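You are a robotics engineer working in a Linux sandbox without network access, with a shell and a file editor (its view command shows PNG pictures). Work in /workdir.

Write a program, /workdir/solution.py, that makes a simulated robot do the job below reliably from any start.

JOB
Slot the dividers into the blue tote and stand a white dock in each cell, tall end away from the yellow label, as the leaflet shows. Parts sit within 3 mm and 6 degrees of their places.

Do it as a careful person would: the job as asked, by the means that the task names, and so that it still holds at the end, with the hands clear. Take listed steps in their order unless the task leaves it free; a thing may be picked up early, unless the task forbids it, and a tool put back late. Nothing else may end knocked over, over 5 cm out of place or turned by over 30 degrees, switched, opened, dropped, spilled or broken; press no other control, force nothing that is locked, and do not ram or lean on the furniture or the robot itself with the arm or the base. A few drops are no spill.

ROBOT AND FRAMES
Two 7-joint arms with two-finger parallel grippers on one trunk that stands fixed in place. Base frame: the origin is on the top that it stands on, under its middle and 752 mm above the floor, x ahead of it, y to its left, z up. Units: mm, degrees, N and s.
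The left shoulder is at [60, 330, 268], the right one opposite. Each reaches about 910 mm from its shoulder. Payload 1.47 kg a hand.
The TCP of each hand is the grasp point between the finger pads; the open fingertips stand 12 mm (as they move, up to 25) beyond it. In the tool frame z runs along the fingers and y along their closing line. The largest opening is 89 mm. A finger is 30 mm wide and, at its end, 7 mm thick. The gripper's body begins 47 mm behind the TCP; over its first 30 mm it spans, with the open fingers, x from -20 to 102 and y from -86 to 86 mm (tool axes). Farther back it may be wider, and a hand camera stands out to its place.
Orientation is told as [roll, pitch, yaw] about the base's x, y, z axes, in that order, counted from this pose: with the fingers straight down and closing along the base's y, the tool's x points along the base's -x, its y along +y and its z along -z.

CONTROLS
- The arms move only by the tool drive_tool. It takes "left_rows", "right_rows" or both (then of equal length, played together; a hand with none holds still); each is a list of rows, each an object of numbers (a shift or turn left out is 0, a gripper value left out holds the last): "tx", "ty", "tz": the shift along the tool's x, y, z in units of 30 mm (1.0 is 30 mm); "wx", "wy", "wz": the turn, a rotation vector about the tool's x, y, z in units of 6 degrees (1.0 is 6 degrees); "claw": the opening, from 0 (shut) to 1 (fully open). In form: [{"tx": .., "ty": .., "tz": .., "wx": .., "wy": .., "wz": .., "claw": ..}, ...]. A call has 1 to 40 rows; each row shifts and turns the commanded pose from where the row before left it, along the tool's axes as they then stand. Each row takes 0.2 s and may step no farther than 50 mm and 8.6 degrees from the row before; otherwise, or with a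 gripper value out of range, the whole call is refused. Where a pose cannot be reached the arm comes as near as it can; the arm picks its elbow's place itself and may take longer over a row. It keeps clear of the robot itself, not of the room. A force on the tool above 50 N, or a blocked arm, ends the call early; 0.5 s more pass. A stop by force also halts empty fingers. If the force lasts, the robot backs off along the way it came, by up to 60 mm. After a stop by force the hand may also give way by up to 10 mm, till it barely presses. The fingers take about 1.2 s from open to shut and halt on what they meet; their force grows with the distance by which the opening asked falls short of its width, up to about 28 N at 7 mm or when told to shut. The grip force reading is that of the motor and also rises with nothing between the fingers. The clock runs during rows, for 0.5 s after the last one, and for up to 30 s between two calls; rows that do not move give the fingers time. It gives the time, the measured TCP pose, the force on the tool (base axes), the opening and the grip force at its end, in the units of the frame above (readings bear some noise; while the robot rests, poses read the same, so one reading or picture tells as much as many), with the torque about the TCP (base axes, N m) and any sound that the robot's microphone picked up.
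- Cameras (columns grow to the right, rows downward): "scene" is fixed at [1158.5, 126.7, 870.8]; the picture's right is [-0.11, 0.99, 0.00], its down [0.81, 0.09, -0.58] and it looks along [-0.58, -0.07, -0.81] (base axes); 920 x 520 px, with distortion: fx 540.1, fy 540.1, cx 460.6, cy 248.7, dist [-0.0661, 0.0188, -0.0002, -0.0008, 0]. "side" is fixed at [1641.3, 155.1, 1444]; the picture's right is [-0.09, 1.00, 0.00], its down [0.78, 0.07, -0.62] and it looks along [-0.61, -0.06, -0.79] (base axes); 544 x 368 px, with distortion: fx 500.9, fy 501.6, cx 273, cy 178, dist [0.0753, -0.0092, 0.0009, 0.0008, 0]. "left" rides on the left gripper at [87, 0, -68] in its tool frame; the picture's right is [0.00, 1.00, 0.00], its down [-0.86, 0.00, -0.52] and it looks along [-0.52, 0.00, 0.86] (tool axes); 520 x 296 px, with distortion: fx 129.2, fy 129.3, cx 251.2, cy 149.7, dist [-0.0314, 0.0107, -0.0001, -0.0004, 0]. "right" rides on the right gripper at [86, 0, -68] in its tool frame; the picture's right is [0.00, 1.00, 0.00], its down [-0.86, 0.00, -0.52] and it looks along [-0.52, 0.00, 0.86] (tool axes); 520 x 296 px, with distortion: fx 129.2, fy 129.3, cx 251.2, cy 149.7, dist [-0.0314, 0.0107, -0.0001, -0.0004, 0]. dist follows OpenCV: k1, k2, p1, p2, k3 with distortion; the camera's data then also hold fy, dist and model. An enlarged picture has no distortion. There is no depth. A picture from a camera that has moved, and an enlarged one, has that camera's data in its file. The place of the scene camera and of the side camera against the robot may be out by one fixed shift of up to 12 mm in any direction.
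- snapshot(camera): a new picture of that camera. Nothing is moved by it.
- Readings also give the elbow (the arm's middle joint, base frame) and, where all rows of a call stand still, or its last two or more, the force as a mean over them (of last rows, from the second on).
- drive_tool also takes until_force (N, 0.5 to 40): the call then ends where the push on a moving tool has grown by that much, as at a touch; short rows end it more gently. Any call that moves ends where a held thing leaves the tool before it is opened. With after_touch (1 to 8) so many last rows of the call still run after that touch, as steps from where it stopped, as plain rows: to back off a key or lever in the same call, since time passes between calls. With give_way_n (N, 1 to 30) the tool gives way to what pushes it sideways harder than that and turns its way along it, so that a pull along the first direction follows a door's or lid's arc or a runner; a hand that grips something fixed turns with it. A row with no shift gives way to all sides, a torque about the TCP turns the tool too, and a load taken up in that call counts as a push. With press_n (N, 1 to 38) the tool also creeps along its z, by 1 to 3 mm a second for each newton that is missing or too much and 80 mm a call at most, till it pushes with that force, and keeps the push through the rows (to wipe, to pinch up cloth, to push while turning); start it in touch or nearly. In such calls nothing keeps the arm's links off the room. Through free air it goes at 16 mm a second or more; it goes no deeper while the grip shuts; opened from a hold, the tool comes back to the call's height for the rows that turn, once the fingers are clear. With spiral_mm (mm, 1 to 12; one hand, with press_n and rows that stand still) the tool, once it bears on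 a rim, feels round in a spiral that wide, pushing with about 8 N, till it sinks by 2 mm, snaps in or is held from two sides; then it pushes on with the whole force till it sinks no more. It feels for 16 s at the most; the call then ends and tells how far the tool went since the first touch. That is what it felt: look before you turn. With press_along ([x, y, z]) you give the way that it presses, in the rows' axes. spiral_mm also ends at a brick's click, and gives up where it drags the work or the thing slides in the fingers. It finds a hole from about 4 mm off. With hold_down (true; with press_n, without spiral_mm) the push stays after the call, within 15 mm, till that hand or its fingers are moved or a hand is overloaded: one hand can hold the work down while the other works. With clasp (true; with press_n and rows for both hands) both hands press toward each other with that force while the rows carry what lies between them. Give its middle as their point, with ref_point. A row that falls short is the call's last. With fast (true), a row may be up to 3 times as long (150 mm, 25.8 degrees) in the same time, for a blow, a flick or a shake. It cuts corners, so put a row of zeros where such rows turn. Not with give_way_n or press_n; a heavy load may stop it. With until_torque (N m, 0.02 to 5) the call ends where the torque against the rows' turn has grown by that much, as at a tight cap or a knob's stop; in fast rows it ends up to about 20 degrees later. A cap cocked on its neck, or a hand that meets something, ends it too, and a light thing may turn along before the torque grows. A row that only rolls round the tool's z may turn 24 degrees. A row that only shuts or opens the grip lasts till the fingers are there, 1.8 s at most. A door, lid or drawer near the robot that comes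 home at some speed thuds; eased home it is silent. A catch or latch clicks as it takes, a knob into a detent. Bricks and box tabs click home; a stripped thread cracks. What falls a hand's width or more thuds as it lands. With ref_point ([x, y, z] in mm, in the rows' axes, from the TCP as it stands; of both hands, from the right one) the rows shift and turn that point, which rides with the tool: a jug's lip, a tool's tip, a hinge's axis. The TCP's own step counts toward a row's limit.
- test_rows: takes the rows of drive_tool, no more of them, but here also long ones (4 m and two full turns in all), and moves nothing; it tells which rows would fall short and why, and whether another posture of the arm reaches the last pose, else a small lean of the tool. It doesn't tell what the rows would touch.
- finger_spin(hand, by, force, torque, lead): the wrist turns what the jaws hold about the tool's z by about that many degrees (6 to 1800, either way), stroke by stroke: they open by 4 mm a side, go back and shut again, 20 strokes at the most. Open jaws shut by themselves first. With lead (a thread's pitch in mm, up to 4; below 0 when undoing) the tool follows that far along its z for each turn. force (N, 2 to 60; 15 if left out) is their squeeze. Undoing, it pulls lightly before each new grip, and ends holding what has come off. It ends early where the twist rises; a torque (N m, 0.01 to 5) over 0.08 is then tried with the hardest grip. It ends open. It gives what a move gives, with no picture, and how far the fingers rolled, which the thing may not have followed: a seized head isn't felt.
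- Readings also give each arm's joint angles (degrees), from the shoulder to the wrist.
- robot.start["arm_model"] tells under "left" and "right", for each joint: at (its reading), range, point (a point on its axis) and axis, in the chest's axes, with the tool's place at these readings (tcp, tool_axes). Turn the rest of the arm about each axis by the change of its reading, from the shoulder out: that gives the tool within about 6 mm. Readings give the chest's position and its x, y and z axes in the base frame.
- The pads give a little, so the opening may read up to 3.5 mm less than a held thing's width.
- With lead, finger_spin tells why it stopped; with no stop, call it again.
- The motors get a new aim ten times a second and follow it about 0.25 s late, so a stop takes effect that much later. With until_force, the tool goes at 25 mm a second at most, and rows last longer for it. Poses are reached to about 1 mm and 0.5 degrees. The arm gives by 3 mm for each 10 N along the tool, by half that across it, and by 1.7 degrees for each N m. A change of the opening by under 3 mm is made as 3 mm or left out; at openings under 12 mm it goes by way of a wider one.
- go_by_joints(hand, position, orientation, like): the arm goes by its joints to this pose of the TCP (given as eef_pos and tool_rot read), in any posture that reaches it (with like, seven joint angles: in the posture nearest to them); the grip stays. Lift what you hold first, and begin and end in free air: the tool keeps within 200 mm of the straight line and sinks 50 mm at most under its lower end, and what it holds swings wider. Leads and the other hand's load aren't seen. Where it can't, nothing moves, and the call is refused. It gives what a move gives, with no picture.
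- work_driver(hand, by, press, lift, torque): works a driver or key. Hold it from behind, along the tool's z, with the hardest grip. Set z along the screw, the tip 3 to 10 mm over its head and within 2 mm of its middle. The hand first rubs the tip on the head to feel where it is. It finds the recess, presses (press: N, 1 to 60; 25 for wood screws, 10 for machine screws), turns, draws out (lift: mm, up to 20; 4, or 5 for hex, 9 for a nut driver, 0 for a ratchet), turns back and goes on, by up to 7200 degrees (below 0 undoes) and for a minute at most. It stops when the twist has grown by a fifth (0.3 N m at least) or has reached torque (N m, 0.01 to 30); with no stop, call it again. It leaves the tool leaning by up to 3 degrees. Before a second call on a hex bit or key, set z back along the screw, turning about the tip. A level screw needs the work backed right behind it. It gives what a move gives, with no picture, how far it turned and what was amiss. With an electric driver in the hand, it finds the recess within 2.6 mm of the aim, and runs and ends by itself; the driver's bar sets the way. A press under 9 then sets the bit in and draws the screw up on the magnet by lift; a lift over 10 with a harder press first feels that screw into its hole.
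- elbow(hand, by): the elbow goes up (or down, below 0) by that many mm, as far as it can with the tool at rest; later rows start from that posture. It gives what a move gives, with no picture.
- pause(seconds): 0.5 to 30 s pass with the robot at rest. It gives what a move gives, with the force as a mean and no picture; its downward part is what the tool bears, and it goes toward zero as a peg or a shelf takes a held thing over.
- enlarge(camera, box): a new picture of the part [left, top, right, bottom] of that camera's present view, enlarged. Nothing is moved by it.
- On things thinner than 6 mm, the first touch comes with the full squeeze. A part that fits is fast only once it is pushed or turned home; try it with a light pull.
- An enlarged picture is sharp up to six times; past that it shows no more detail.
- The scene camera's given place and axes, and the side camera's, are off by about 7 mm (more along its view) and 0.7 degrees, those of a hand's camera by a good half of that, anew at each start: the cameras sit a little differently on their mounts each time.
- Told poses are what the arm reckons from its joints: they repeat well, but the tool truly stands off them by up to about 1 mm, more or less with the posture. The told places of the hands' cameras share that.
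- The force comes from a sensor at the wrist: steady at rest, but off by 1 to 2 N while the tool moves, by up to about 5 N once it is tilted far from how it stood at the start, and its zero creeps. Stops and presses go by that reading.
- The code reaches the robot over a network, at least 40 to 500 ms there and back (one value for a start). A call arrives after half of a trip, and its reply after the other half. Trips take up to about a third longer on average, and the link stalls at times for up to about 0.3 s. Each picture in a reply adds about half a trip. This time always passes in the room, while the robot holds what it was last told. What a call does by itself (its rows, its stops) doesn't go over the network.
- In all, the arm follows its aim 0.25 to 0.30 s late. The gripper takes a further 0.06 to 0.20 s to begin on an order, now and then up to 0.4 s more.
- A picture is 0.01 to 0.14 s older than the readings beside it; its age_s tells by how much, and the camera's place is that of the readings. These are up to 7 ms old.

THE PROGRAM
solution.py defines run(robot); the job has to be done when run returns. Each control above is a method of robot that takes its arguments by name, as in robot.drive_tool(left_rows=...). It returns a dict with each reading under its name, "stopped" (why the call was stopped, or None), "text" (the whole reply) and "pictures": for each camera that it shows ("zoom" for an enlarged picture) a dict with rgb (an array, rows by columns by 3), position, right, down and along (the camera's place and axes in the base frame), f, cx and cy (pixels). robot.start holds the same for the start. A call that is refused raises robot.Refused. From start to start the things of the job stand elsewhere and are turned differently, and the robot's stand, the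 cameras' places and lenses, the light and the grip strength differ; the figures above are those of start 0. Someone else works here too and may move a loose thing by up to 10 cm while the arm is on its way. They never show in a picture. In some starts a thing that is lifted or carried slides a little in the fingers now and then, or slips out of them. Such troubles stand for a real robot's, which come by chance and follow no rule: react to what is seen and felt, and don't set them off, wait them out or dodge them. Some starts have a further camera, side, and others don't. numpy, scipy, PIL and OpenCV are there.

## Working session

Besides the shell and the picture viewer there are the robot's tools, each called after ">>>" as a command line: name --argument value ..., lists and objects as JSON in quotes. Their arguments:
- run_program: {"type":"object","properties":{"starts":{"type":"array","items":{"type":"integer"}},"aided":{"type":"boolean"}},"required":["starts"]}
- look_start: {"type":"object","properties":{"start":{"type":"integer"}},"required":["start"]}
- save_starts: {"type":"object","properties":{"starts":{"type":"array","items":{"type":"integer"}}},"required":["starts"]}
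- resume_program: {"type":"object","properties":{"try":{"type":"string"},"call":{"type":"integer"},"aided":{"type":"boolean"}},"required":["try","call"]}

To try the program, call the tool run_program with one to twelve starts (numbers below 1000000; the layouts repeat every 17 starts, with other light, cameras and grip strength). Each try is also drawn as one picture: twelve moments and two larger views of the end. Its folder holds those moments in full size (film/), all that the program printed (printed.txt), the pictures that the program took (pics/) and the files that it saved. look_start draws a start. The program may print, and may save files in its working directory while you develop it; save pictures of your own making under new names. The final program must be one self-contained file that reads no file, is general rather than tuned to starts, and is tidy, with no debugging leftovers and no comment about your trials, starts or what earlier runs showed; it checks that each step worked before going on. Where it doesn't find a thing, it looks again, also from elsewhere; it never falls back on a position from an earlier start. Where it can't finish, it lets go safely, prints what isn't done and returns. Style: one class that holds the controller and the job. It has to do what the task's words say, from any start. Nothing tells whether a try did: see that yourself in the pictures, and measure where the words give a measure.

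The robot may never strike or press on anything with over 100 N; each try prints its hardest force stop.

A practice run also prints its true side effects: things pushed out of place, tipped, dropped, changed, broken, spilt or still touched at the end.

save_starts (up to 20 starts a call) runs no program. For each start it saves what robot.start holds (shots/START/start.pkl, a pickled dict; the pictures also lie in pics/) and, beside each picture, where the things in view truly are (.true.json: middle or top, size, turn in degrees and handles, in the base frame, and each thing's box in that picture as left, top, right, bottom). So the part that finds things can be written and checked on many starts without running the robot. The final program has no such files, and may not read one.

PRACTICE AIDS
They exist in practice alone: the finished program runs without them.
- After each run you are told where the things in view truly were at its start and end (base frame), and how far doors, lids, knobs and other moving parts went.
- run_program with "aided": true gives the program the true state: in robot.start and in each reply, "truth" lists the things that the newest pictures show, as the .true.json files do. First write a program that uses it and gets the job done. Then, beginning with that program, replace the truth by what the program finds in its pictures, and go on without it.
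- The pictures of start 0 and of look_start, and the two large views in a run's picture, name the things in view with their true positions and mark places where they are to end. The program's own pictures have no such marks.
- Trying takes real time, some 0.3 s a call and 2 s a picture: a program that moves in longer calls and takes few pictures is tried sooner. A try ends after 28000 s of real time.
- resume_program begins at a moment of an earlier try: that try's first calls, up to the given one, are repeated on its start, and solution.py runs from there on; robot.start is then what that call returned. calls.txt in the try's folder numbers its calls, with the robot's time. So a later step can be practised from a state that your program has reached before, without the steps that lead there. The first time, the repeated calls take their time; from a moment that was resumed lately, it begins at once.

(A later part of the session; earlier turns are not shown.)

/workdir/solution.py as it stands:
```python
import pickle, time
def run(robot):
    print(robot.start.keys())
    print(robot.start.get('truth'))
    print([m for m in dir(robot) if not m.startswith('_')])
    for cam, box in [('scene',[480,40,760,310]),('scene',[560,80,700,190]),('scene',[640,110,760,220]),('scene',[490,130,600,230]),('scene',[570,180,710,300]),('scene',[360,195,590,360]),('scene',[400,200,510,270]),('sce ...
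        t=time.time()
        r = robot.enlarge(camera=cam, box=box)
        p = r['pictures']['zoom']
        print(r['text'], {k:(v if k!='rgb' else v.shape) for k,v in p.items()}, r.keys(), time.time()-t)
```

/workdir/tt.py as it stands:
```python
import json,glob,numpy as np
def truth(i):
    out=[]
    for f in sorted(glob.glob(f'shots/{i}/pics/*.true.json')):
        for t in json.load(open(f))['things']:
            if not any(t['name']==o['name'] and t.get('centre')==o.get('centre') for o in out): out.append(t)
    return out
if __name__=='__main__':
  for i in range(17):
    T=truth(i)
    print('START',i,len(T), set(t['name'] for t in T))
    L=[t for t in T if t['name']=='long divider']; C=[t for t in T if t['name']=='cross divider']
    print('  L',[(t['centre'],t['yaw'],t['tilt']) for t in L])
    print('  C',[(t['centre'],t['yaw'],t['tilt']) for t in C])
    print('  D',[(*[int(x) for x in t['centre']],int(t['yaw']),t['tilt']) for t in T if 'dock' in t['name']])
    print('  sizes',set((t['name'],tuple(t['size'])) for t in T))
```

```bash
cd /workdir && ls -R runs/003_start3 && head -c 3000 runs/003_start3/printed.txt; echo; grep -o "\['[a-z_]*', '[a-z_]*'.*\]$" runs/003_start3/printed.txt | head; cat runs/003_start3/calls.txt
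```

```text
runs/003_start3:
calls.txt
film
film.png
pics
printed.txt
solution.py

runs/003_start3/film:
00_0s.png
01_0s.png
02_0s.png
03_0s.png
04_0s.png
05_0s.png
06_1s.png
07_1s.png
08_1s.png
09_1s.png
10_1s.png
11_1s.png

runs/003_start3/pics:
000_left.json
000_left.png
000_right.json
000_right.png
000_scene.json
000_scene.png
000_side.json
000_side.png
001_zoom.json
001_zoom.png
002_zoom.json
002_zoom.png
003_zoom.json
003_zoom.png
004_zoom.json
004_zoom.png
005_zoom.json
005_zoom.png
006_zoom.json
006_zoom.png
007_zoom.json
007_zoom.png
008_zoom.json
008_zoom.png
009_zoom.json
009_zoom.png
010_zoom.json
010_zoom.png
011_zoom.json
011_zoom.png
dict_keys(['stopped', 'text', 't', 'left_eef_pos', 'left_tool_rot', 'left_wrist_force', 'left_wrist_torque', 'left_opening', 'left_finger_force', 'left_joint angles', 'left_elbow', 'right_eef_pos', 'right_tool_rot', 'right_wrist_force', 'right_wrist_torque', 'right_opening', 'right_finger_force', 'right_joint angles', 'right_elbow', 'chest position', 'chest axes', 'truth', 'pictures', 'arm_model'])
[{'name': 'long divider', 'centre': [260.0, -131.0, 17.0], 'size': [217.0, 2.0, 34.0], 'yaw': 0.0, 'tilt': 0, 'foot_top_z': [0.0, 34.0]}, {'name': 'long divider', 'centre': [260.0, -93.0, 17.0], 'size': [217.0, 2.0, 34.0], 'yaw': 0.0, 'tilt': 0, 'foot_top_z': [0.0, 34.0]}, {'name': 'long divider', 'centre': [260.0, -55.0, 17.0], 'size': [217.0, 2.0, 34.0], 'yaw': 0.0, 'tilt': 0, 'foot_top_z': [0.0, 34.0]}, {'name': 'cross divider', 'centre': [740.0, -131.0, 17.0], 'size': [202.0, 2.0, 34.0], 'yaw': 0.0, 'tilt': 180, 'foot_top_z': [0.0, 34.0]}, {'name': 'cross divider', 'centre': [740.0, -93.0, 17.0], 'size': [202.0, 2.0, 34.0], 'yaw': 0.0, 'tilt': 180, 'foot_top_z': [0.0, 34.0]}, {'name': 'white charging dock', 'centre': [333.0, -287.0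, 24.0], 'size': [44.0, 66.0, 48.0], 'yaw': 4.0, 'tilt': 0, 'foot_top_z': [0.0, 48.0]}, {'name': 'white charging dock', 'centre': [253.0, -287.0, 24.0], 'size': [44.0, 66.0, 48.0], 'yaw': 0.0, 'tilt': 0, 'foot_top_z': [0.0, 48.0]}, {'name': 'white charging dock', 'centre': [181.0, -287.0, 24.0], 'size': [44.0, 66.0, 48.0], 'yaw': 3.0, 'tilt': 0, 'foot_top_z': [0.0, 48.0]}, {'name': 'white charging dock', 'centre': [332.0, -199.0, 24.0], 'size': [44.0, 66.0, 48.0], 'yaw': 4.0, 'tilt': 0, 'foot_top_z': [0.0, 48.0]}, {'name': 'white charging dock', 'centre': [256.0, -199.0, 24.0], 'size': [44.0, 66.0, 48.0], 'yaw': 1.0, 'tilt': 0, 'foot_top_z': [0.0, 48.0]}, {'name': 'white charging dock', 'centre': [180.0, -199.0, 24.0], 'size': [44.0, 66.0, 48.0], 'yaw': -3.0, 'tilt': 0, 'foot_top_z': [0.0, 48.0]}, {'name': 'white charging dock', 'centre': [667.0, -287.0, 24.0], 'size': [44.0, 66.0, 48.0], 'yaw': 1.0, 'tilt': 0, 'foot_top_z': [0.0, 48.0]}, {'name': 'white charging dock', 'centre': [743.0, -287.0, 24.0], 'size': [44.0, 66.0, 48.0], 'yaw': 3.0, 'tilt': 0, 'foot_top_z': [0.0, 48.0]}, {'name': 'white charging dock', 'centre': [821.0, -287.0, 24.0], 'size': [44.0, 66.0, 48.0], 'yaw': 4.0, 'tilt': 0, 'foot_top_z': [0.0, 48.0]}, {'name': 'white charging dock', 'centre': [667.0, -199.0, 24.0], 'size': [44.0, 66.0, 48.0], 'yaw': 3.0, 'tilt': 0, 'foot_top_z': [0.0, 48.0]}, {'name': 'white charging dock', 'centre': [743.0, -199.0, 24.0], 'size': [44.0, 66.0, 48.0], 'yaw': -2.0, 'tilt': 0, 'foot_top_z': [0.0, 48.0]}]
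['Refused', 'start']
1.88 times; it has an f, cx and cy of its own {'position': array([1125.1, -691.2,  676. ]), 'right': array([0.6043, 0.7967, 0.    ]), 'down': array([ 0.4831, -0.3665, -0.7952]), 'along': array([-0.6335,  0.4805, -0.6064]), 'f': 1214.7, 'cx': 154.2, 'cy': 400.3, 'age_s': 0.029, 'rgb': (518, 920, 3)} di
1 0.1 s enlarge
2 0.1 s enlarge
3 0.2 s enlarge
4 0.3 s enlarge
5 0.4 s enlarge
6 0.5 s enlarge
7 0.6 s enlarge
8 0.7 s enlarge
9 0.8 s enlarge
10 0.9 s enlarge
11 0.9 s enlarge
```

View /workdir/runs/003_start3/film.png

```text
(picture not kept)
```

```bash
cd /workdir && cat > mont.py <<'E'
import sys,cv2,numpy as np
def mont(files,out,cols=2,scale=1.0):
    ims=[cv2.imread(f) if isinstance(f,str) else f for f in files]
    ims=[cv2.resize(i,None,fx=scale,fy=scale,interpolation=cv2.INTER_AREA if scale<1 else cv2.INTER_CUBIC) for i in ims]
    h=max(i.shape[0] for i in ims); w=max(i.shape[1] for i in ims)
    rows=(len(ims)+cols-1)//cols
    M=np.zeros((rows*h,cols*w,3),np.uint8)
    for k,i in enumerate(ims): M[k//cols*h:k//cols*h+i.shape[0],k%cols*w:k%cols*w+i.shape[1]]=i
    cv2.imwrite(out,M)
if __name__=='__main__':
    mont(sys.argv[4:],sys.argv[1],int(sys.argv[2]),float(sys.argv[3]))
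E
P=runs/003_start3/pics; python3 mont.py v/a.png 2 0.9 $P/002_zoom.png $P/003_zoom.png $P/004_zoom.png $P/005_zoom.png;  python3 mont.py v/b.png 2 1 $P/006_zoom.png $P/007_zoom.png $P/008_zoom.png $P/009_zoom.png
```

```text
(no output)
```

View /workdir/v/a.png

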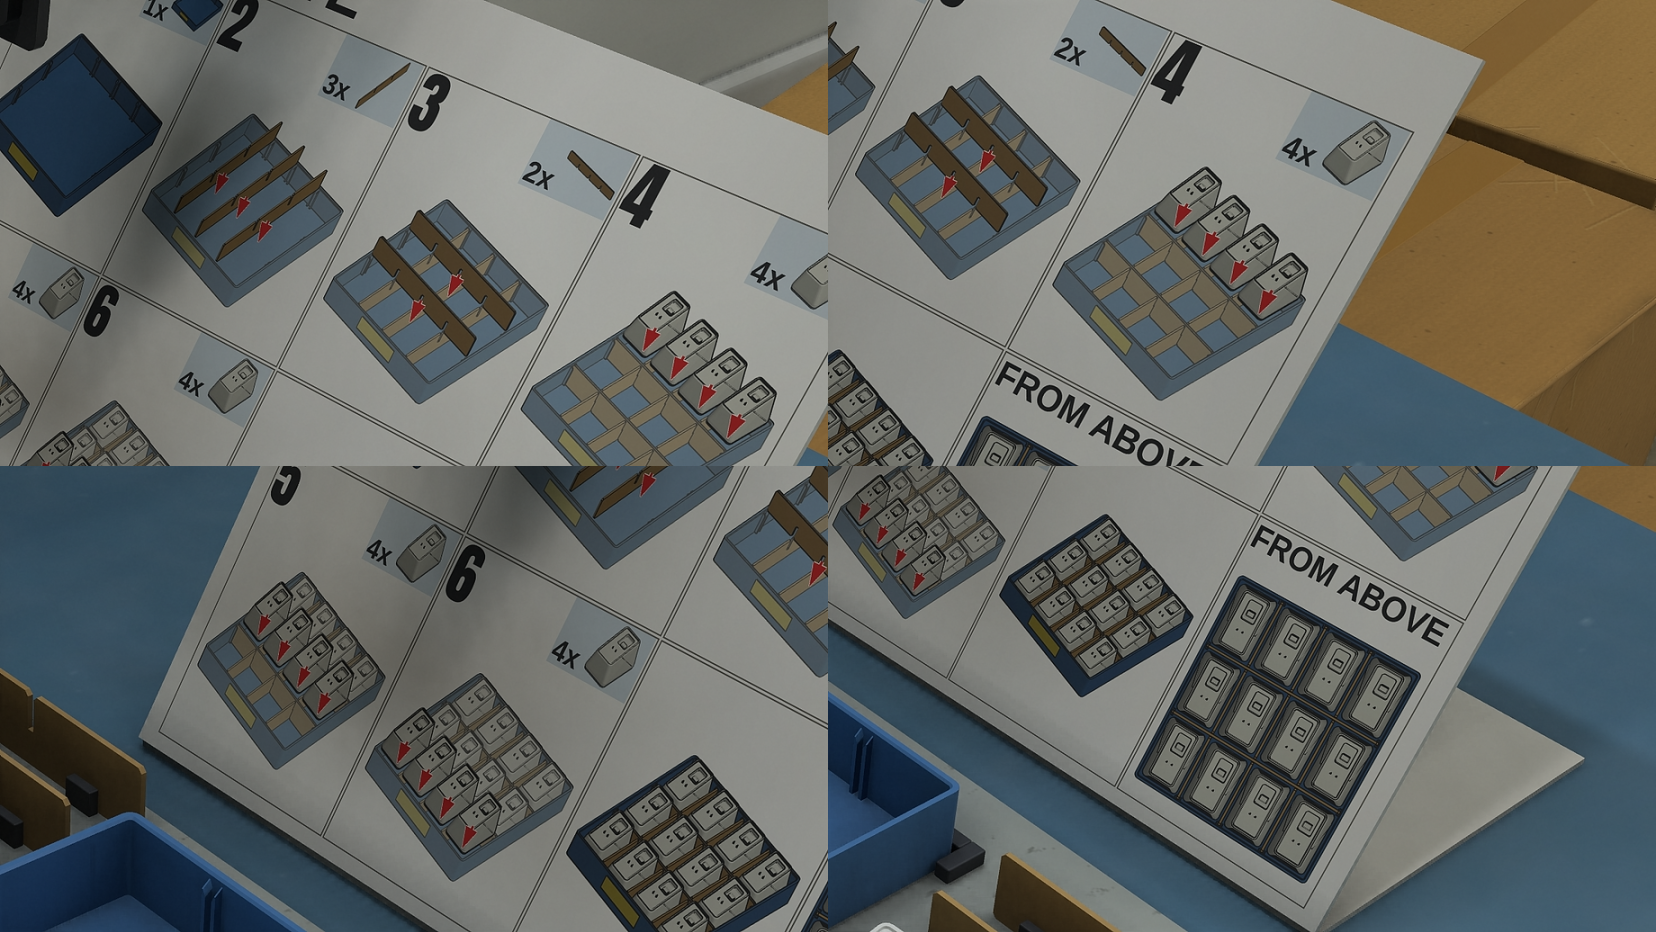

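View /workdir/v/b.png

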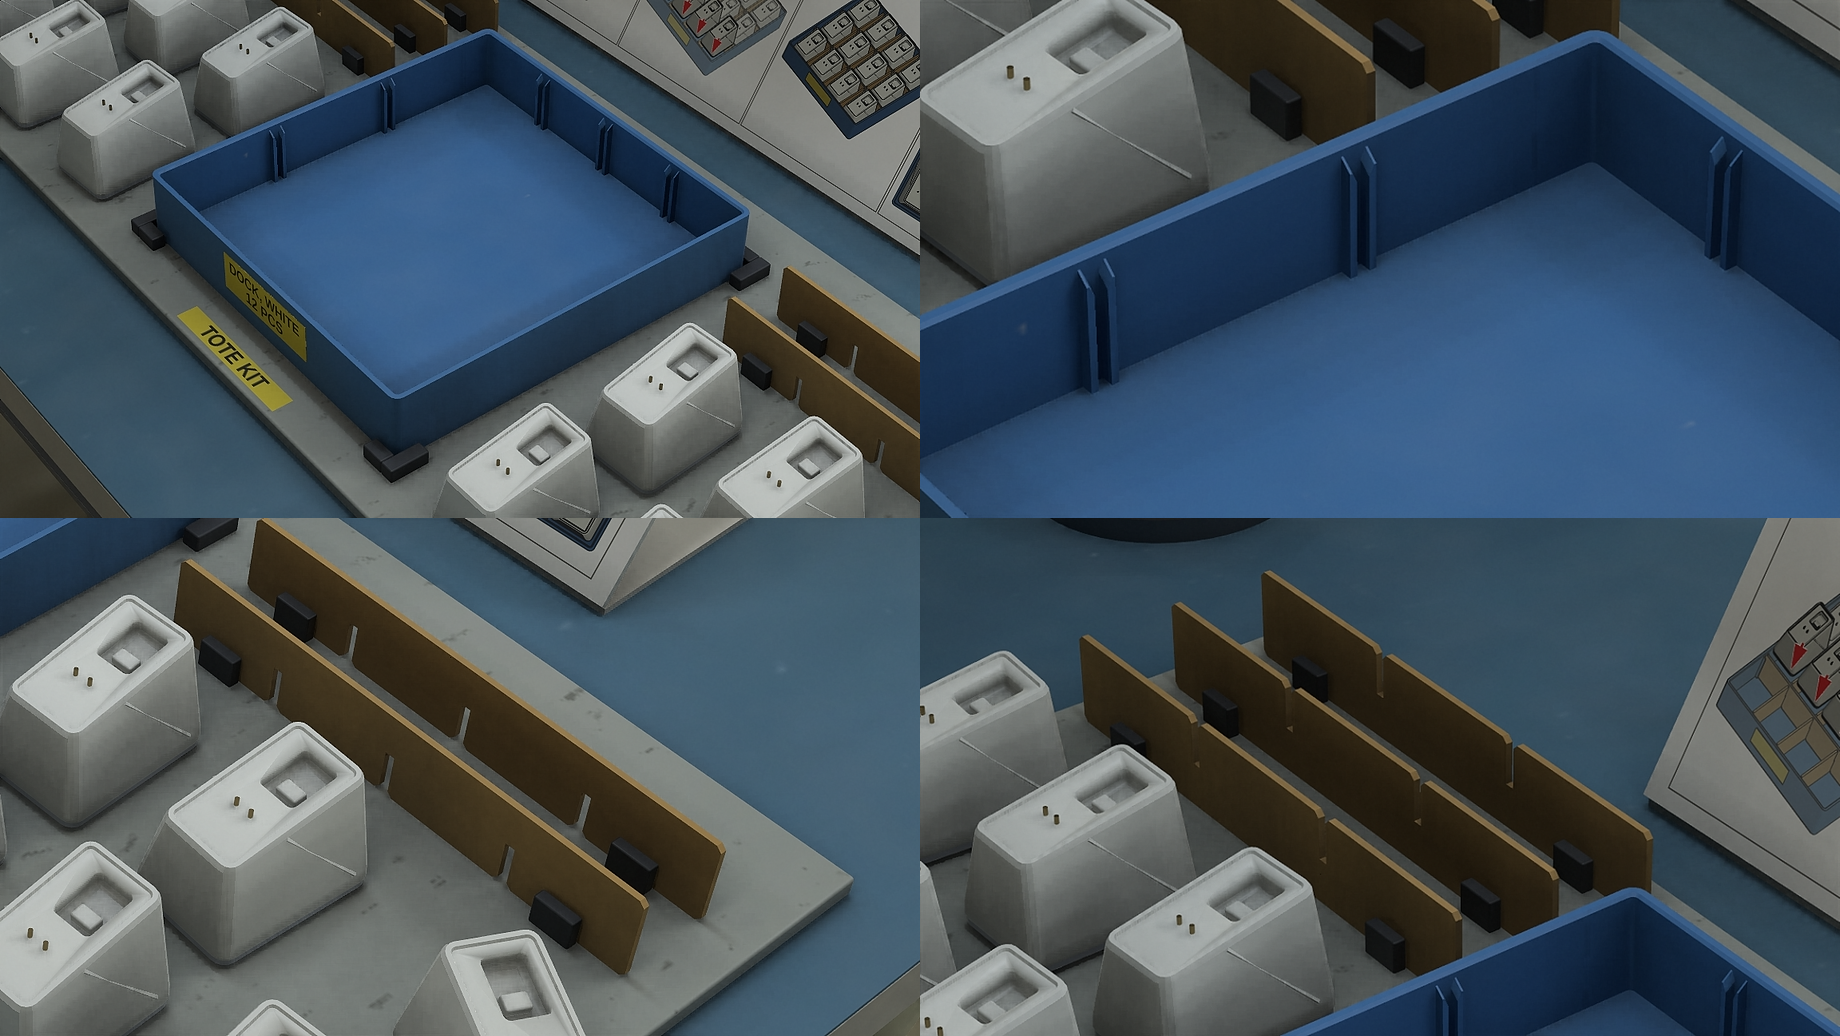

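```bash
cd /workdir && cat > base0.py <<'E'
import pickle, time
import numpy as np
from scipy.spatial.transform import Rotation as Rot
R0=np.diag([-1.,1,-1])
def rot(rpy): return Rot.from_euler('xyz',rpy,degrees=True).as_matrix()@R0
def rpy(R): return Rot.from_matrix(R@R0).as_euler('xyz',degrees=True)
class X:
    def __init__(s,robot):
        s.r=robot; s.st=dict(robot.start); s.log=[]
    def pose(s,h): return np.array(s.st[h+'_eef_pos']),rot(s.st[h+'_tool_rot'])
    def call(s,name,**k):
        t=time.time(); r=getattr(s.r,name)(**k); s.st.update({a:b for a,b in r.items() if a!='pictures'}); s.dt=time.time()-t
        return r
    def rows(s,h,p,R,step=30,claw=None):
        p0,Ra=s.pose(h); p=np.array(p,float)
        w=Rot.from_matrix(Ra.T@R).as_rotvec()
        n=int(max(1,np.ceil(np.linalg.norm(p-p0)/step),np.ceil(np.degrees(np.linalg.norm(w))/8)))
        out=[]
        for i in range(n):
            Ri=Ra@Rot.from_rotvec(w*i/n).as_matrix()
            d=Ri.T@(p-p0)/n/30; a=np.degrees(w)/n/6
            row=dict(tx=d[0],ty=d[1],tz=d[2],wx=a[0],wy=a[1],wz=a[2])
            if claw is not None: row['claw']=claw
            out.append({k:float(v) for k,v in row.items()})
        return out
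    def move(s,h,p,o,step=30,claw=None,**k):
        R=rot(o) if np.ndim(o)==1 else o
        r=s.call('drive_tool',**{h+'_rows':s.rows(h,p,R,step,claw)},**k)
        print('move',h,np.round(p,1),np.round(rpy(R),1),'->',r[h+'_eef_pos'],r[h+'_tool_rot'],r[h+'_joint angles'],r[h+'_elbow'],'F',r[h+'_wrist_force'],r[h+'_opening'],r['stopped'],'t',r['t'],'real %.1f'%s.dt,list(r['pictures']))
        return r
    def claw(s,h,mm,n=1):
        r=s.call('drive_tool',**{h+'_rows':[{'claw':mm/89}]+[{}]*n})
        print('claw',mm,r[h+'_opening'],r[h+'_finger_force'],r[h+'_eef_pos'],r[h+'_wrist_force'],r['t'])
        return r
    def snap(s,cam,tag,box=None):
        if box is None: r=s.call('snapshot',camera=cam); p=r['pictures'][cam]
        else: r=s.call('enlarge',camera=cam,box=[int(b) for b in box]); p=r['pictures']['zoom']
        s.log.append(dict(tag=tag,cam=cam,box=box,pic=p,st={k:v for k,v in s.st.items() if k not in('pictures','text')}))
        print('snap',len(s.log)-1,cam,tag,'real %.1f'%s.dt)
        return p
    def zoom_at(s,cam,P,tag,z=6):
        c=s.r.start['pictures'][cam]; d=np.array(P)-c['position']
        x=d@c['right']/(d@c['along']); y=d@c['down']/(d@c['along'])
        u=c['cx']+c['f']*x; v=c['cy']+c['f']*y; H,W=c['rgb'].shape[:2]
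        return s.snap(cam,tag,[u-W/z/2,v-H/z/2,u+W/z/2,v+H/z/2])
    def save(s): pickle.dump(s.log,open('log.pkl','wb'))
E
cat base0.py - > solution.py <<'E'
def run(robot):
    x=X(robot); h='right'
    r=x.move(h,[480,-230,250],[0,0,0]); print(r['text'])
    print(robot.test_rows(right_rows=[{'tx':-12}])['text'])
    print(robot.test_rows(right_rows=[{'wz':30}])['text'])
    print(robot.test_rows(right_rows=[{'wz':-30}]))
    for yaw in (0,-45,-90,-135,-180):
        x.move(h,[500,-190,130],[0,0,yaw])
        x.snap(h,'tote')
        x.snap(h,'tote',[130,0,390,148]); x.snap(h,'tote',[130,100,390,248])
        x.zoom_at('scene',[500,-190,200],'hand',2.5)
    x.move(h,[500,-190,130],[0,0,-37])
    for o in (89,60,40,15,0):
        x.claw(h,o); x.zoom_at('scene',[500,-190,165],'fing',5); x.snap(h,'fing'); x.snap(h,'fing',[170,160,340,260])
    x.move(h,[500,-190,130],[0,0,-127])
    x.zoom_at('scene',[500,-190,165],'fing',5)
    x.claw(h,89)
    x.zoom_at('scene',[500,-190,165],'fing',5)
    for i in range(3):
        r=x.call('drive_tool',right_rows=[{}]); print(r['right_eef_pos'],r['right_tool_rot'])
    x.save()
E
```

```text
(no output)
```

>>> run_program --starts '[3]'

```text
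start 3: the program ran to its end; ended at 33 s after 57 calls; force stops 0; side effects: none; picture: runs/004_start3/film.png
truly, at the start (base frame, mm): long divider middle [260.0, -131.0, 17.0], turned 0.0 degrees; long divider middle [260.0, -93.0, 17.0], turned 0.0 degrees; long divider middle [260.0, -55.0, 17.0], turned 0.0 degrees; cross divider middle [740.0, -131.0, 17.0], turned 0.0 degrees; cross divider middle [740.0, -93.0, 17.0], turned 0.0 degrees; white charging dock middle [333.0, -287.0, 24.0], turned 4.0 degrees; white charging dock middle [253.0, -287.0, 24.0], turned 0.0 degrees; white charging dock middle [181.0, -287.0, 24.0], turned 3.0 degrees; white charging dock middle [332.0, -199.0, 24.0], turned 4.0 degrees; white charging dock middle [256.0, -199.0, 24.0], turned 1.0 degrees; white charging dock middle [180.0, -199.0, 24.0], turned -3.0 degrees; white charging dock middle [667.0, -287.0, 24.0], turned 1.0 degrees; white charging dock middle [743.0, -287.0, 24.0], turned 3.0 degrees; white charging dock middle [821.0, -287.0, 24.0], turned 4.0 degrees; white charging dock middle [667.0, -199.0, 24.0], turned 3.0 degrees; white charging dock middle [743.0, -199.0, 24.0], turned -2.0 degrees
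truly, at the end (base frame, mm): long divider middle [260.0, -131.0, 17.0], turned 0.0 degrees; long divider middle [260.0, -93.0, 17.0], turned 0.0 degrees; long divider middle [260.0, -55.0, 17.0], turned 0.0 degrees; cross divider middle [740.0, -131.0, 17.0], turned 0.0 degrees; cross divider middle [740.0, -93.0, 17.0], turned 0.0 degrees; white charging dock middle [333.0, -287.0, 24.0], turned 4.0 degrees; white charging dock middle [253.0, -287.0, 24.0], turned 0.0 degrees; white charging dock middle [181.0, -287.0, 24.0], turned 3.0 degrees; white charging dock middle [332.0, -199.0, 24.0], turned 4.0 degrees; white charging dock middle [256.0, -199.0, 24.0], turned 1.0 degrees; white charging dock middle [180.0, -199.0, 24.0], turned -3.0 degrees; white charging dock middle [667.0, -287.0, 24.0], turned 1.0 degrees; white charging dock middle [743.0, -287.0, 24.0], turned 3.0 degrees; white charging dock middle [821.0, -287.0, 24.0], turned 4.0 degrees; white charging dock middle [667.0, -199.0, 24.0], turned 3.0 degrees; white charging dock middle [743.0, -199.0, 24.0], turned -2.0 degrees
 0.9 []
snap 4 right tote real 0.6
snap 5 right tote real 0.3
snap 6 right tote real 0.3
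snap 7 scene hand real 0.6
move right [ 500 -190  130] [  0.   0. -90.] -> [500.4, -189.8, 130.3] [0.2, 0.1, -90.2] [130.1, -16.4, -110.2, 126.5, -20.4, 49.3, -57.1] [162.0, -375.1, 544.1] F [0.3, 0.1, -0.2] 88.8 None t 7.9 real 0.9 []
snap 8 right tote real 0.3
snap 9 right tote real 0.3
snap 10 right tote real 0.3
snap 11 scene hand real 0.5
move right [ 500 -190  130] [   0.    0. -135.] -> [499.8, -190.2, 129.6] [0.0, -0.2, -135.1] [138.0, -12.3, -118.8, 126.7, -14.5, 48.4, -16.5] [156.0, -354.0, 549.0] F [-0.3, -0.1, -0.5] 88.8 None t 10.1 real 0.9 []
snap 12 right tote real 0.3
snap 13 right tote real 0.3
snap 14 right tote real 0.2
snap 15 scene hand real 0.6
move right [ 500 -190  130] [   0.    0. -180.] -> [499.6, -190.1, 130.6] [0.0, -0.1, -179.8] [143.2, -10.3, -124.3, 126.9, -11.5, 47.9, 26.0] [151.1, -344.0, 550.9] F [0.0, -0.2, -0.2] 88.8 None t 12.2 real 0.9 []
snap 16 right tote real 0.5
snap 17 right tote real 0.3
snap 18 right tote real 0.3
snap 19 scene hand real 0.6
move right [ 500 -190  130] [  0.   0. -37.] -> [499.5, -190.2, 130.6] [0.3, -0.2, -36.9] [123.3, -24.1, -101.9, 126.2, -30.3, 52.3, -103.3] [174.1, -410.1, 530.7] F [0.0, 0.0, -0.1] 88.8 None t 16.8 real 2.1 []
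claw 89 88.8 0.2 [499.4, -190.2, 130.5] [0.1, 0.1, 0.0] 17.8
snap 20 scene fing real 0.8
snap 21 right fing real 0.3
snap 22 right fing real 0.3
claw 60 59.9 0.0 [499.4, -190.2, 130.4] [-0.1, 0.3, 0.0] 19.7
snap 23 scene fing real 0.6
snap 24 right fing real 0.3
snap 25 right fing real 0.2
claw 40 40.0 0.1 [499.4, -190.2, 130.4] [0.0, 0.3, -0.1] 21.3
snap 26 scene fing real 0.6
snap 27 right fing real 0.3
snap 28 right fing real 0.2
claw 15 14.8 0.1 [499.4, -190.2, 130.4] [0.0, 0.1, -0.1] 23.0
snap 29 scene fing real 0.8
snap 30 right fing real 0.3
snap 31 right fing real 0.2
claw 0 0.0 22.4 [499.4, -190.2, 130.3] [0.0, 0.0, -0.2] 24.7
snap 32 scene fing real 0.6
snap 33 right fing real 0.3
snap 34 right fing real 0.3
move right [ 500 -190  130] [   0.    0. -127.] -> [500.3, -190.4, 130.4] [-0.3, -0.2, -126.8] [136.6, -12.9, -117.3, 126.4, -15.2, 48.9, -24.5] [157.0, -357.0, 547.9] F [-0.3, -0.2, -0.3] 0.0 None t 28.1 real 1.7 []
snap 35 scene fing real 0.8
claw 89 88.8 0.0 [500.3, -190.4, 130.3] [-0.1, -0.2, -0.5] 30.4
snap 36 scene fing real 0.6
[500.3, -190.4, 130.4] [-0.2, -0.2, -126.9]
[500.3, -190.4, 130.3] [-0.3, -0.2, -126.9]
[500.3, -190.4, 130.3] [-0.3, -0.2, -126.9]
```

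>>> save_starts --starts '[17,18,20,25,26,33,34,37,42,43,50,59,76,100,101,102,103,104,105,106]'

```text
shots/17: start.pkl, pics/000_scene.true.json, pics/000_right.true.json, pics/000_left.true.json, pics/000_side.true.json
shots/18: start.pkl, pics/000_scene.true.json, pics/000_right.true.json, pics/000_left.true.json, pics/000_side.true.json
shots/20: start.pkl, pics/000_scene.true.json, pics/000_right.true.json, pics/000_left.true.json, pics/000_side.true.json
shots/25: start.pkl, pics/000_scene.true.json, pics/000_right.true.json, pics/000_left.true.json, pics/000_side.true.json
shots/26: start.pkl, pics/000_scene.true.json, pics/000_right.true.json, pics/000_left.true.json, pics/000_side.true.json
shots/33: start.pkl, pics/000_scene.true.json, pics/000_right.true.json, pics/000_left.true.json, pics/000_side.true.json
shots/34: start.pkl, pics/000_scene.true.json, pics/000_right.true.json, pics/000_left.true.json, pics/000_side.true.json
shots/37: start.pkl, pics/000_scene.true.json, pics/000_right.true.json, pics/000_left.true.json, pics/000_side.true.json
shots/42: start.pkl, pics/000_scene.true.json, pics/000_right.true.json, pics/000_left.true.json, pics/000_side.true.json
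shots/43: start.pkl, pics/000_scene.true.json, pics/000_right.true.json, pics/000_left.true.json, pics/000_side.true.json
shots/50: start.pkl, pics/000_scene.true.json, pics/000_right.true.json, pics/000_left.true.json, pics/000_side.true.json
shots/59: start.pkl, pics/000_scene.true.json, pics/000_right.true.json, pics/000_left.true.json, pics/000_side.true.json
shots/76: start.pkl, pics/000_scene.true.json, pics/000_right.true.json, pics/000_left.true.json, pics/000_side.true.json
shots/100: start.pkl, pics/000_scene.true.json, pics/000_right.true.json, pics/000_left.true.json, pics/000_side.true.json
shots/101: start.pkl, pics/000_scene.true.json, pics/000_right.true.json, pics/000_left.true.json, pics/000_side.true.json
shots/102: start.pkl, pics/000_scene.true.json, pics/000_right.true.json, pics/000_left.true.json, pics/000_side.true.json
shots/103: start.pkl, pics/000_scene.true.json, pics/000_right.true.json, pics/000_left.true.json, pics/000_side.true.json
shots/104: start.pkl, pics/000_scene.true.json, pics/000_right.true.json, pics/000_left.true.json, pics/000_side.true.json
shots/105: start.pkl, pics/000_scene.true.json, pics/000_right.true.json, pics/000_left.true.json, pics/000_side.true.json
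shots/106: start.pkl, pics/000_scene.true.json, pics/000_right.true.json, pics/000_left.true.json, pics/000_side.true.json
```

```bash
cd /workdir && head -32 runs/004_start3/printed.txt | cut -c1-700; python3 -c "
import pickle
from tt import truth
for i in (0,17,34,102,3,20,37,8,25,42,59,76,9,26,43):
    d=pickle.load(open(f'shots/{i}/start.pkl','rb')); T=truth(i)
    print(i,T[0]['centre'],T[0]['yaw'],T[-1]['centre'],d['left_eef_pos'],[(c,p['f'],p['position'].tolist(),int(p['rgb'].mean())) for c,p in d['pictures'].items() if c!='right'])
"; P=runs/004_start3/pics; ls $P | grep png | tr '\n' ' '
```

```text
move right [ 480 -230  250] [0. 0. 0.] -> [479.9, -229.8, 249.7] [-0.1, 0.1, 0.0] [98.2, -34.3, -70.7, 119.9, -33.3, 75.7, -139.5] [131.1, -471.9, 520.0] F [-0.5, -0.2, -0.6] 88.8 None t 1.6 real 0.8 []
t: 1.6
left_eef_pos: [463.1, -0.6, 285.4]
left_tool_rot: [0.0, 0.0, 0.0]
left_wrist_force: [0.0, 0.1, 0.0]
left_wrist_torque: [-0.01, 0.0, 0.0]
left_opening: 88.8
left_finger_force: 0.0
left_joint angles: [22.9, 8.7, 17.9, 97.4, -2.8, 74.3, -138.7]
left_elbow: [139.9, 279.1, 550.1]
right_eef_pos: [479.9, -229.8, 249.7]
right_tool_rot: [-0.1, 0.1, 0.0]
right_wrist_force: [-0.5, -0.2, -0.6]
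right_wrist_torque: [0.04, -0.07, 0.0]
right_opening: 88.8
right_finger_force: 0.1
right_joint angles: [98.2, -34.3, -70.7, 119.9, -33.3, 75.7, -139.5]
right_elbow: [131.1, -471.9, 520.0]
right joints allow a turn about the tool's z of: [340.0, -60.0]
chest position: [-0.0, 0.2, 268.1]
chest axes: [[1.0, 0.0, 0.0], [0.0, 1.0, 0.0], [0.0, 0.0, 1.0]]
right hand would fall short: row 1 (row 1: joint 1 at its end (1 is at the shoulder); short by 105.0 mm and 0.0 degrees; no clear posture reaches the last pose from here)
every row is in reach
{'stopped': None, 'text': 'right hand would fall short: row 1 (row 1: joint 7 at its end (1 is at the shoulder); short by 1.0 mm and 113.0 degrees; another posture of the arm reaches the last pose)', 'right hand would fall short': 'row 1 (row 1: joint 7 at its end (1 is at the shoulder); short by 1.0 mm and 113.0 degrees; another posture of the arm reaches the last pose)', 'pictures': {}}
move right [ 500 -190  130] [0. 0. 0.] -> [500.5, -190.1, 130.5] [0.0, 0.2, -0.2] [121.7, -32.3, -98.0, 124.5, -38.9, 57.4, -134.0] [190.2, -441.0, 511.8] F [0.2, -0.2, 0.1] 88.8 None t 3.4 real 0.8 []
snap 0 right tote real 0.4
snap 1 right tote real 0.3
snap 2 right tote real 0.3
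snap 3 scene hand real 0.6
move right [ 500 -190  130] [  0.   0. -45.] -> [499.9, -189.5, 130.2] [0.2, 0.0, -44.7] [124.2, -23.7, -102.8, 125.9, -29.5, 52.3, -96.0] [173.9, -407.0, 532.1] F [0.1, 0.1, -0.4] 88.8 None t 5.7 real 0.9 []
snap 4 right tote real 0.6
snap 5 right tote real 0.3
0 [318.0, 38.0, 24.0] 38.0 [739.0, 284.0, 31.0] [454.5, 397.4, 264.8] [('scene', 540.1, [1158.5, 126.7, 870.8], 103), ('left', 129.2, [367.3, 397.0, 331.6], 86), ('side', 500.9, [1641.3, 155.1, 1444.0], 94)]
17 [318.0, 38.0, 18.0] 38.0 [739.0, 284.0, 25.0] [447.9, 290.8, 272.1] [('scene', 677.2, [1340.3, 298.5, 1141.3], 118), ('left', 129.2, [360.6, 290.3, 338.9], 122), ('side', 476.8, [550.6, -442.5, 894.2], 103)]
34 [318.0, 38.0, 21.0] 38.0 [739.0, 284.0, 29.0] [381.2, 261.6, 340.3] [('scene', 677.2, [1662.8, 372.6, 777.6], 99), ('left', 129.2, [294.3, 261.2, 407.4], 90), ('side', 500.9, [2426.7, 582.8, 1204.6], 95)]
102 [318.0, 38.0, 22.0] 38.0 [739.0, 284.0, 29.0] [350.4, 756.8, 252.5] [('scene', 565.7, [1162.3, 304.1, 917.4], 98), ('left', 129.2, [263.3, 756.2, 319.5], 77), ('side', 500.9, [1878.4, 381.9, 1229.9], 103)]
3 [260.0, -131.0, 17.0] 0.0 [743.0, -199.0, 24.0] [463.0, -0.8, 285.4] [('scene', 646.2, [1125.1, -691.2, 676.0], 84), ('left', 129.2, [375.7, -1.1, 352.2], 81), ('side', 500.9, [1635.9, -1050.4, 1091.4], 95)]
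20 [260.0, -131.0, 20.0] 0.0 [743.0, -199.0, 27.0] [492.7, 7.7, 335.9] [('scene', 557.7, [1096.0, -410.4, 844.8], 110), ('left', 129.2, [405.2, 7.1, 402.8], 92), ('side', 500.9, [1398.4, -920.4, 1401.6], 105)]
37 [260.0, -131.0, 19.0] 0.0 [743.0, -199.0, 26.0] [462.6, -20.0, 351.8] [('scene', 634.6, [1216.2, -593.9, 629.3], 101), ('left', 129.2, [375.3, -20.5, 418.5], 89), ('side', 500.9, [1804.0, -871.5, 1003.3], 90)]
8 [402.0, 35.0, 20.0] 48.0 [775.0, 348.0, 27.0] [355.3, 296.9, 341.1] [('scene', 561.6, [535.0, -405.0, 900.1], 179), ('left', 129.2, [269.2, 296.3, 405.8], 79), ('side', 421.8, [1362.2, 269.7, 734.4], 98)]
25 [402.0, 35.0, 18.0] 48.0 [775.0, 348.0, 25.0] [366.3, 335.2, 326.4] [('scene', 677.2, [1677.0, 311.2, 892.4], 97), ('left', 129.2, [278.8, 334.7, 393.5], 91), ('side', 500.9, [2413.3, 429.1, 1396.2], 96)]
42 [402.0, 35.0, 19.0] 48.0 [775.0, 348.0, 26.0] [391.6, 245.5, 272.3] [('scene', 594.4, [1360.5, 290.1, 643.3], 86), ('left', 129.2, [304.3, 245.2, 339.2], 91), ('side', 500.9, [2038.0, -87.2, 1004.4], 80)]
59 [402.0, 35.0, 21.0] 48.0 [775.0, 348.0, 28.0] [520.9, 336.2, 272.8] [('scene', 677.2, [1877.6, 447.5, 1182.9], 103), ('left', 129.2, [433.5, 335.6, 339.5], 127), ('side', 473.4, [1326.3, 1.6, 733.2], 100)]
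76 [402.0, 35.0, 21.0] 48.0 [775.0, 348.0, 28.0] [374.5, 272.2, 334.6] [('scene', 616.6, [1389.1, 51.0, 706.3], 91), ('left', 129.2, [287.2, 271.8, 401.4], 79), ('side', 500.9, [1952.4, 507.1, 1139.0], 92)]
9 [464.0, -200.0, 24.0] 89.0 [552.0, 286.0, 31.0] [451.7, 285.4, 268.5] [('scene', 542.8, [928.8, 541.4, 810.9], 96), ('left', 129.2, [364.3, 284.6, 335.3], 82), ('side', 399.7, [782.4, -711.5, 619.6], 80)]
26 [464.0, -200.0, 23.0] 89.0 [552.0, 286.0, 30.0] [351.6, 171.7, 338.2] [('scene', 561.0, [992.3, 587.6, 726.3], 79), ('left', 129.2, [264.5, 171.1, 405.3], 76), ('side', 384.9, [984.0, -547.5, 726.5], 77)]
43 [464.0, -200.0, 26.0] 89.0 [552.0, 286.0, 33.0] [421.7, 191.2, 285.8] [('scene', 677.2, [1094.8, -491.3, 1185.7], 107), ('left', 129.2, [334.4, 190.3, 352.7], 99), ('side', 500.9, [994.3, 880.6, 1511.0], 116)]
000_left.png 000_right.png 000_scene.png 000_side.png 006_right.png 007_zoom.png 008_zoom.png 009_zoom.png 012_right.png 013_zoom.png 014_zoom.png 015_zoom.png 017_right.png 018_zoom.png 019_zoom.png 020_zoom.png 022_right.png 023_zoom.png 024_zoom.png 025_zoom.png 028_right.png 029_zoom.png 030_zoom.png 031_zoom.png 035_zoom.png 036_right.png 037_zoom.png 039_zoom.png 040_right.png 041_zoom.png 043_zoom.png 044_right.png 045_zoom.png 048_zoom.png 049_right.png 050_zoom.png 052_zoom.png 053_right.png 054_zoom.png 057_zoom.png 059_zoom.png 
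```

```bash
cd /workdir && cat > lm.py <<'E'
import sys,pickle
from mont import mont
L=pickle.load(open(sys.argv[1]+'/log.pkl','rb'))
mont([L[int(i)]['pic']['rgb'][:,:,::-1].copy() for i in sys.argv[5:]],sys.argv[2],int(sys.argv[3]),float(sys.argv[4]))
E
python3 lm.py runs/004_start3 v/a.png 3 1 0 1 2 8 9 10 21 27 33 22 28 34; python3 lm.py runs/004_start3 v/b.png 3 0.62 3 7 15 20 26 29 32 35 36
```

```text
(no output)
```

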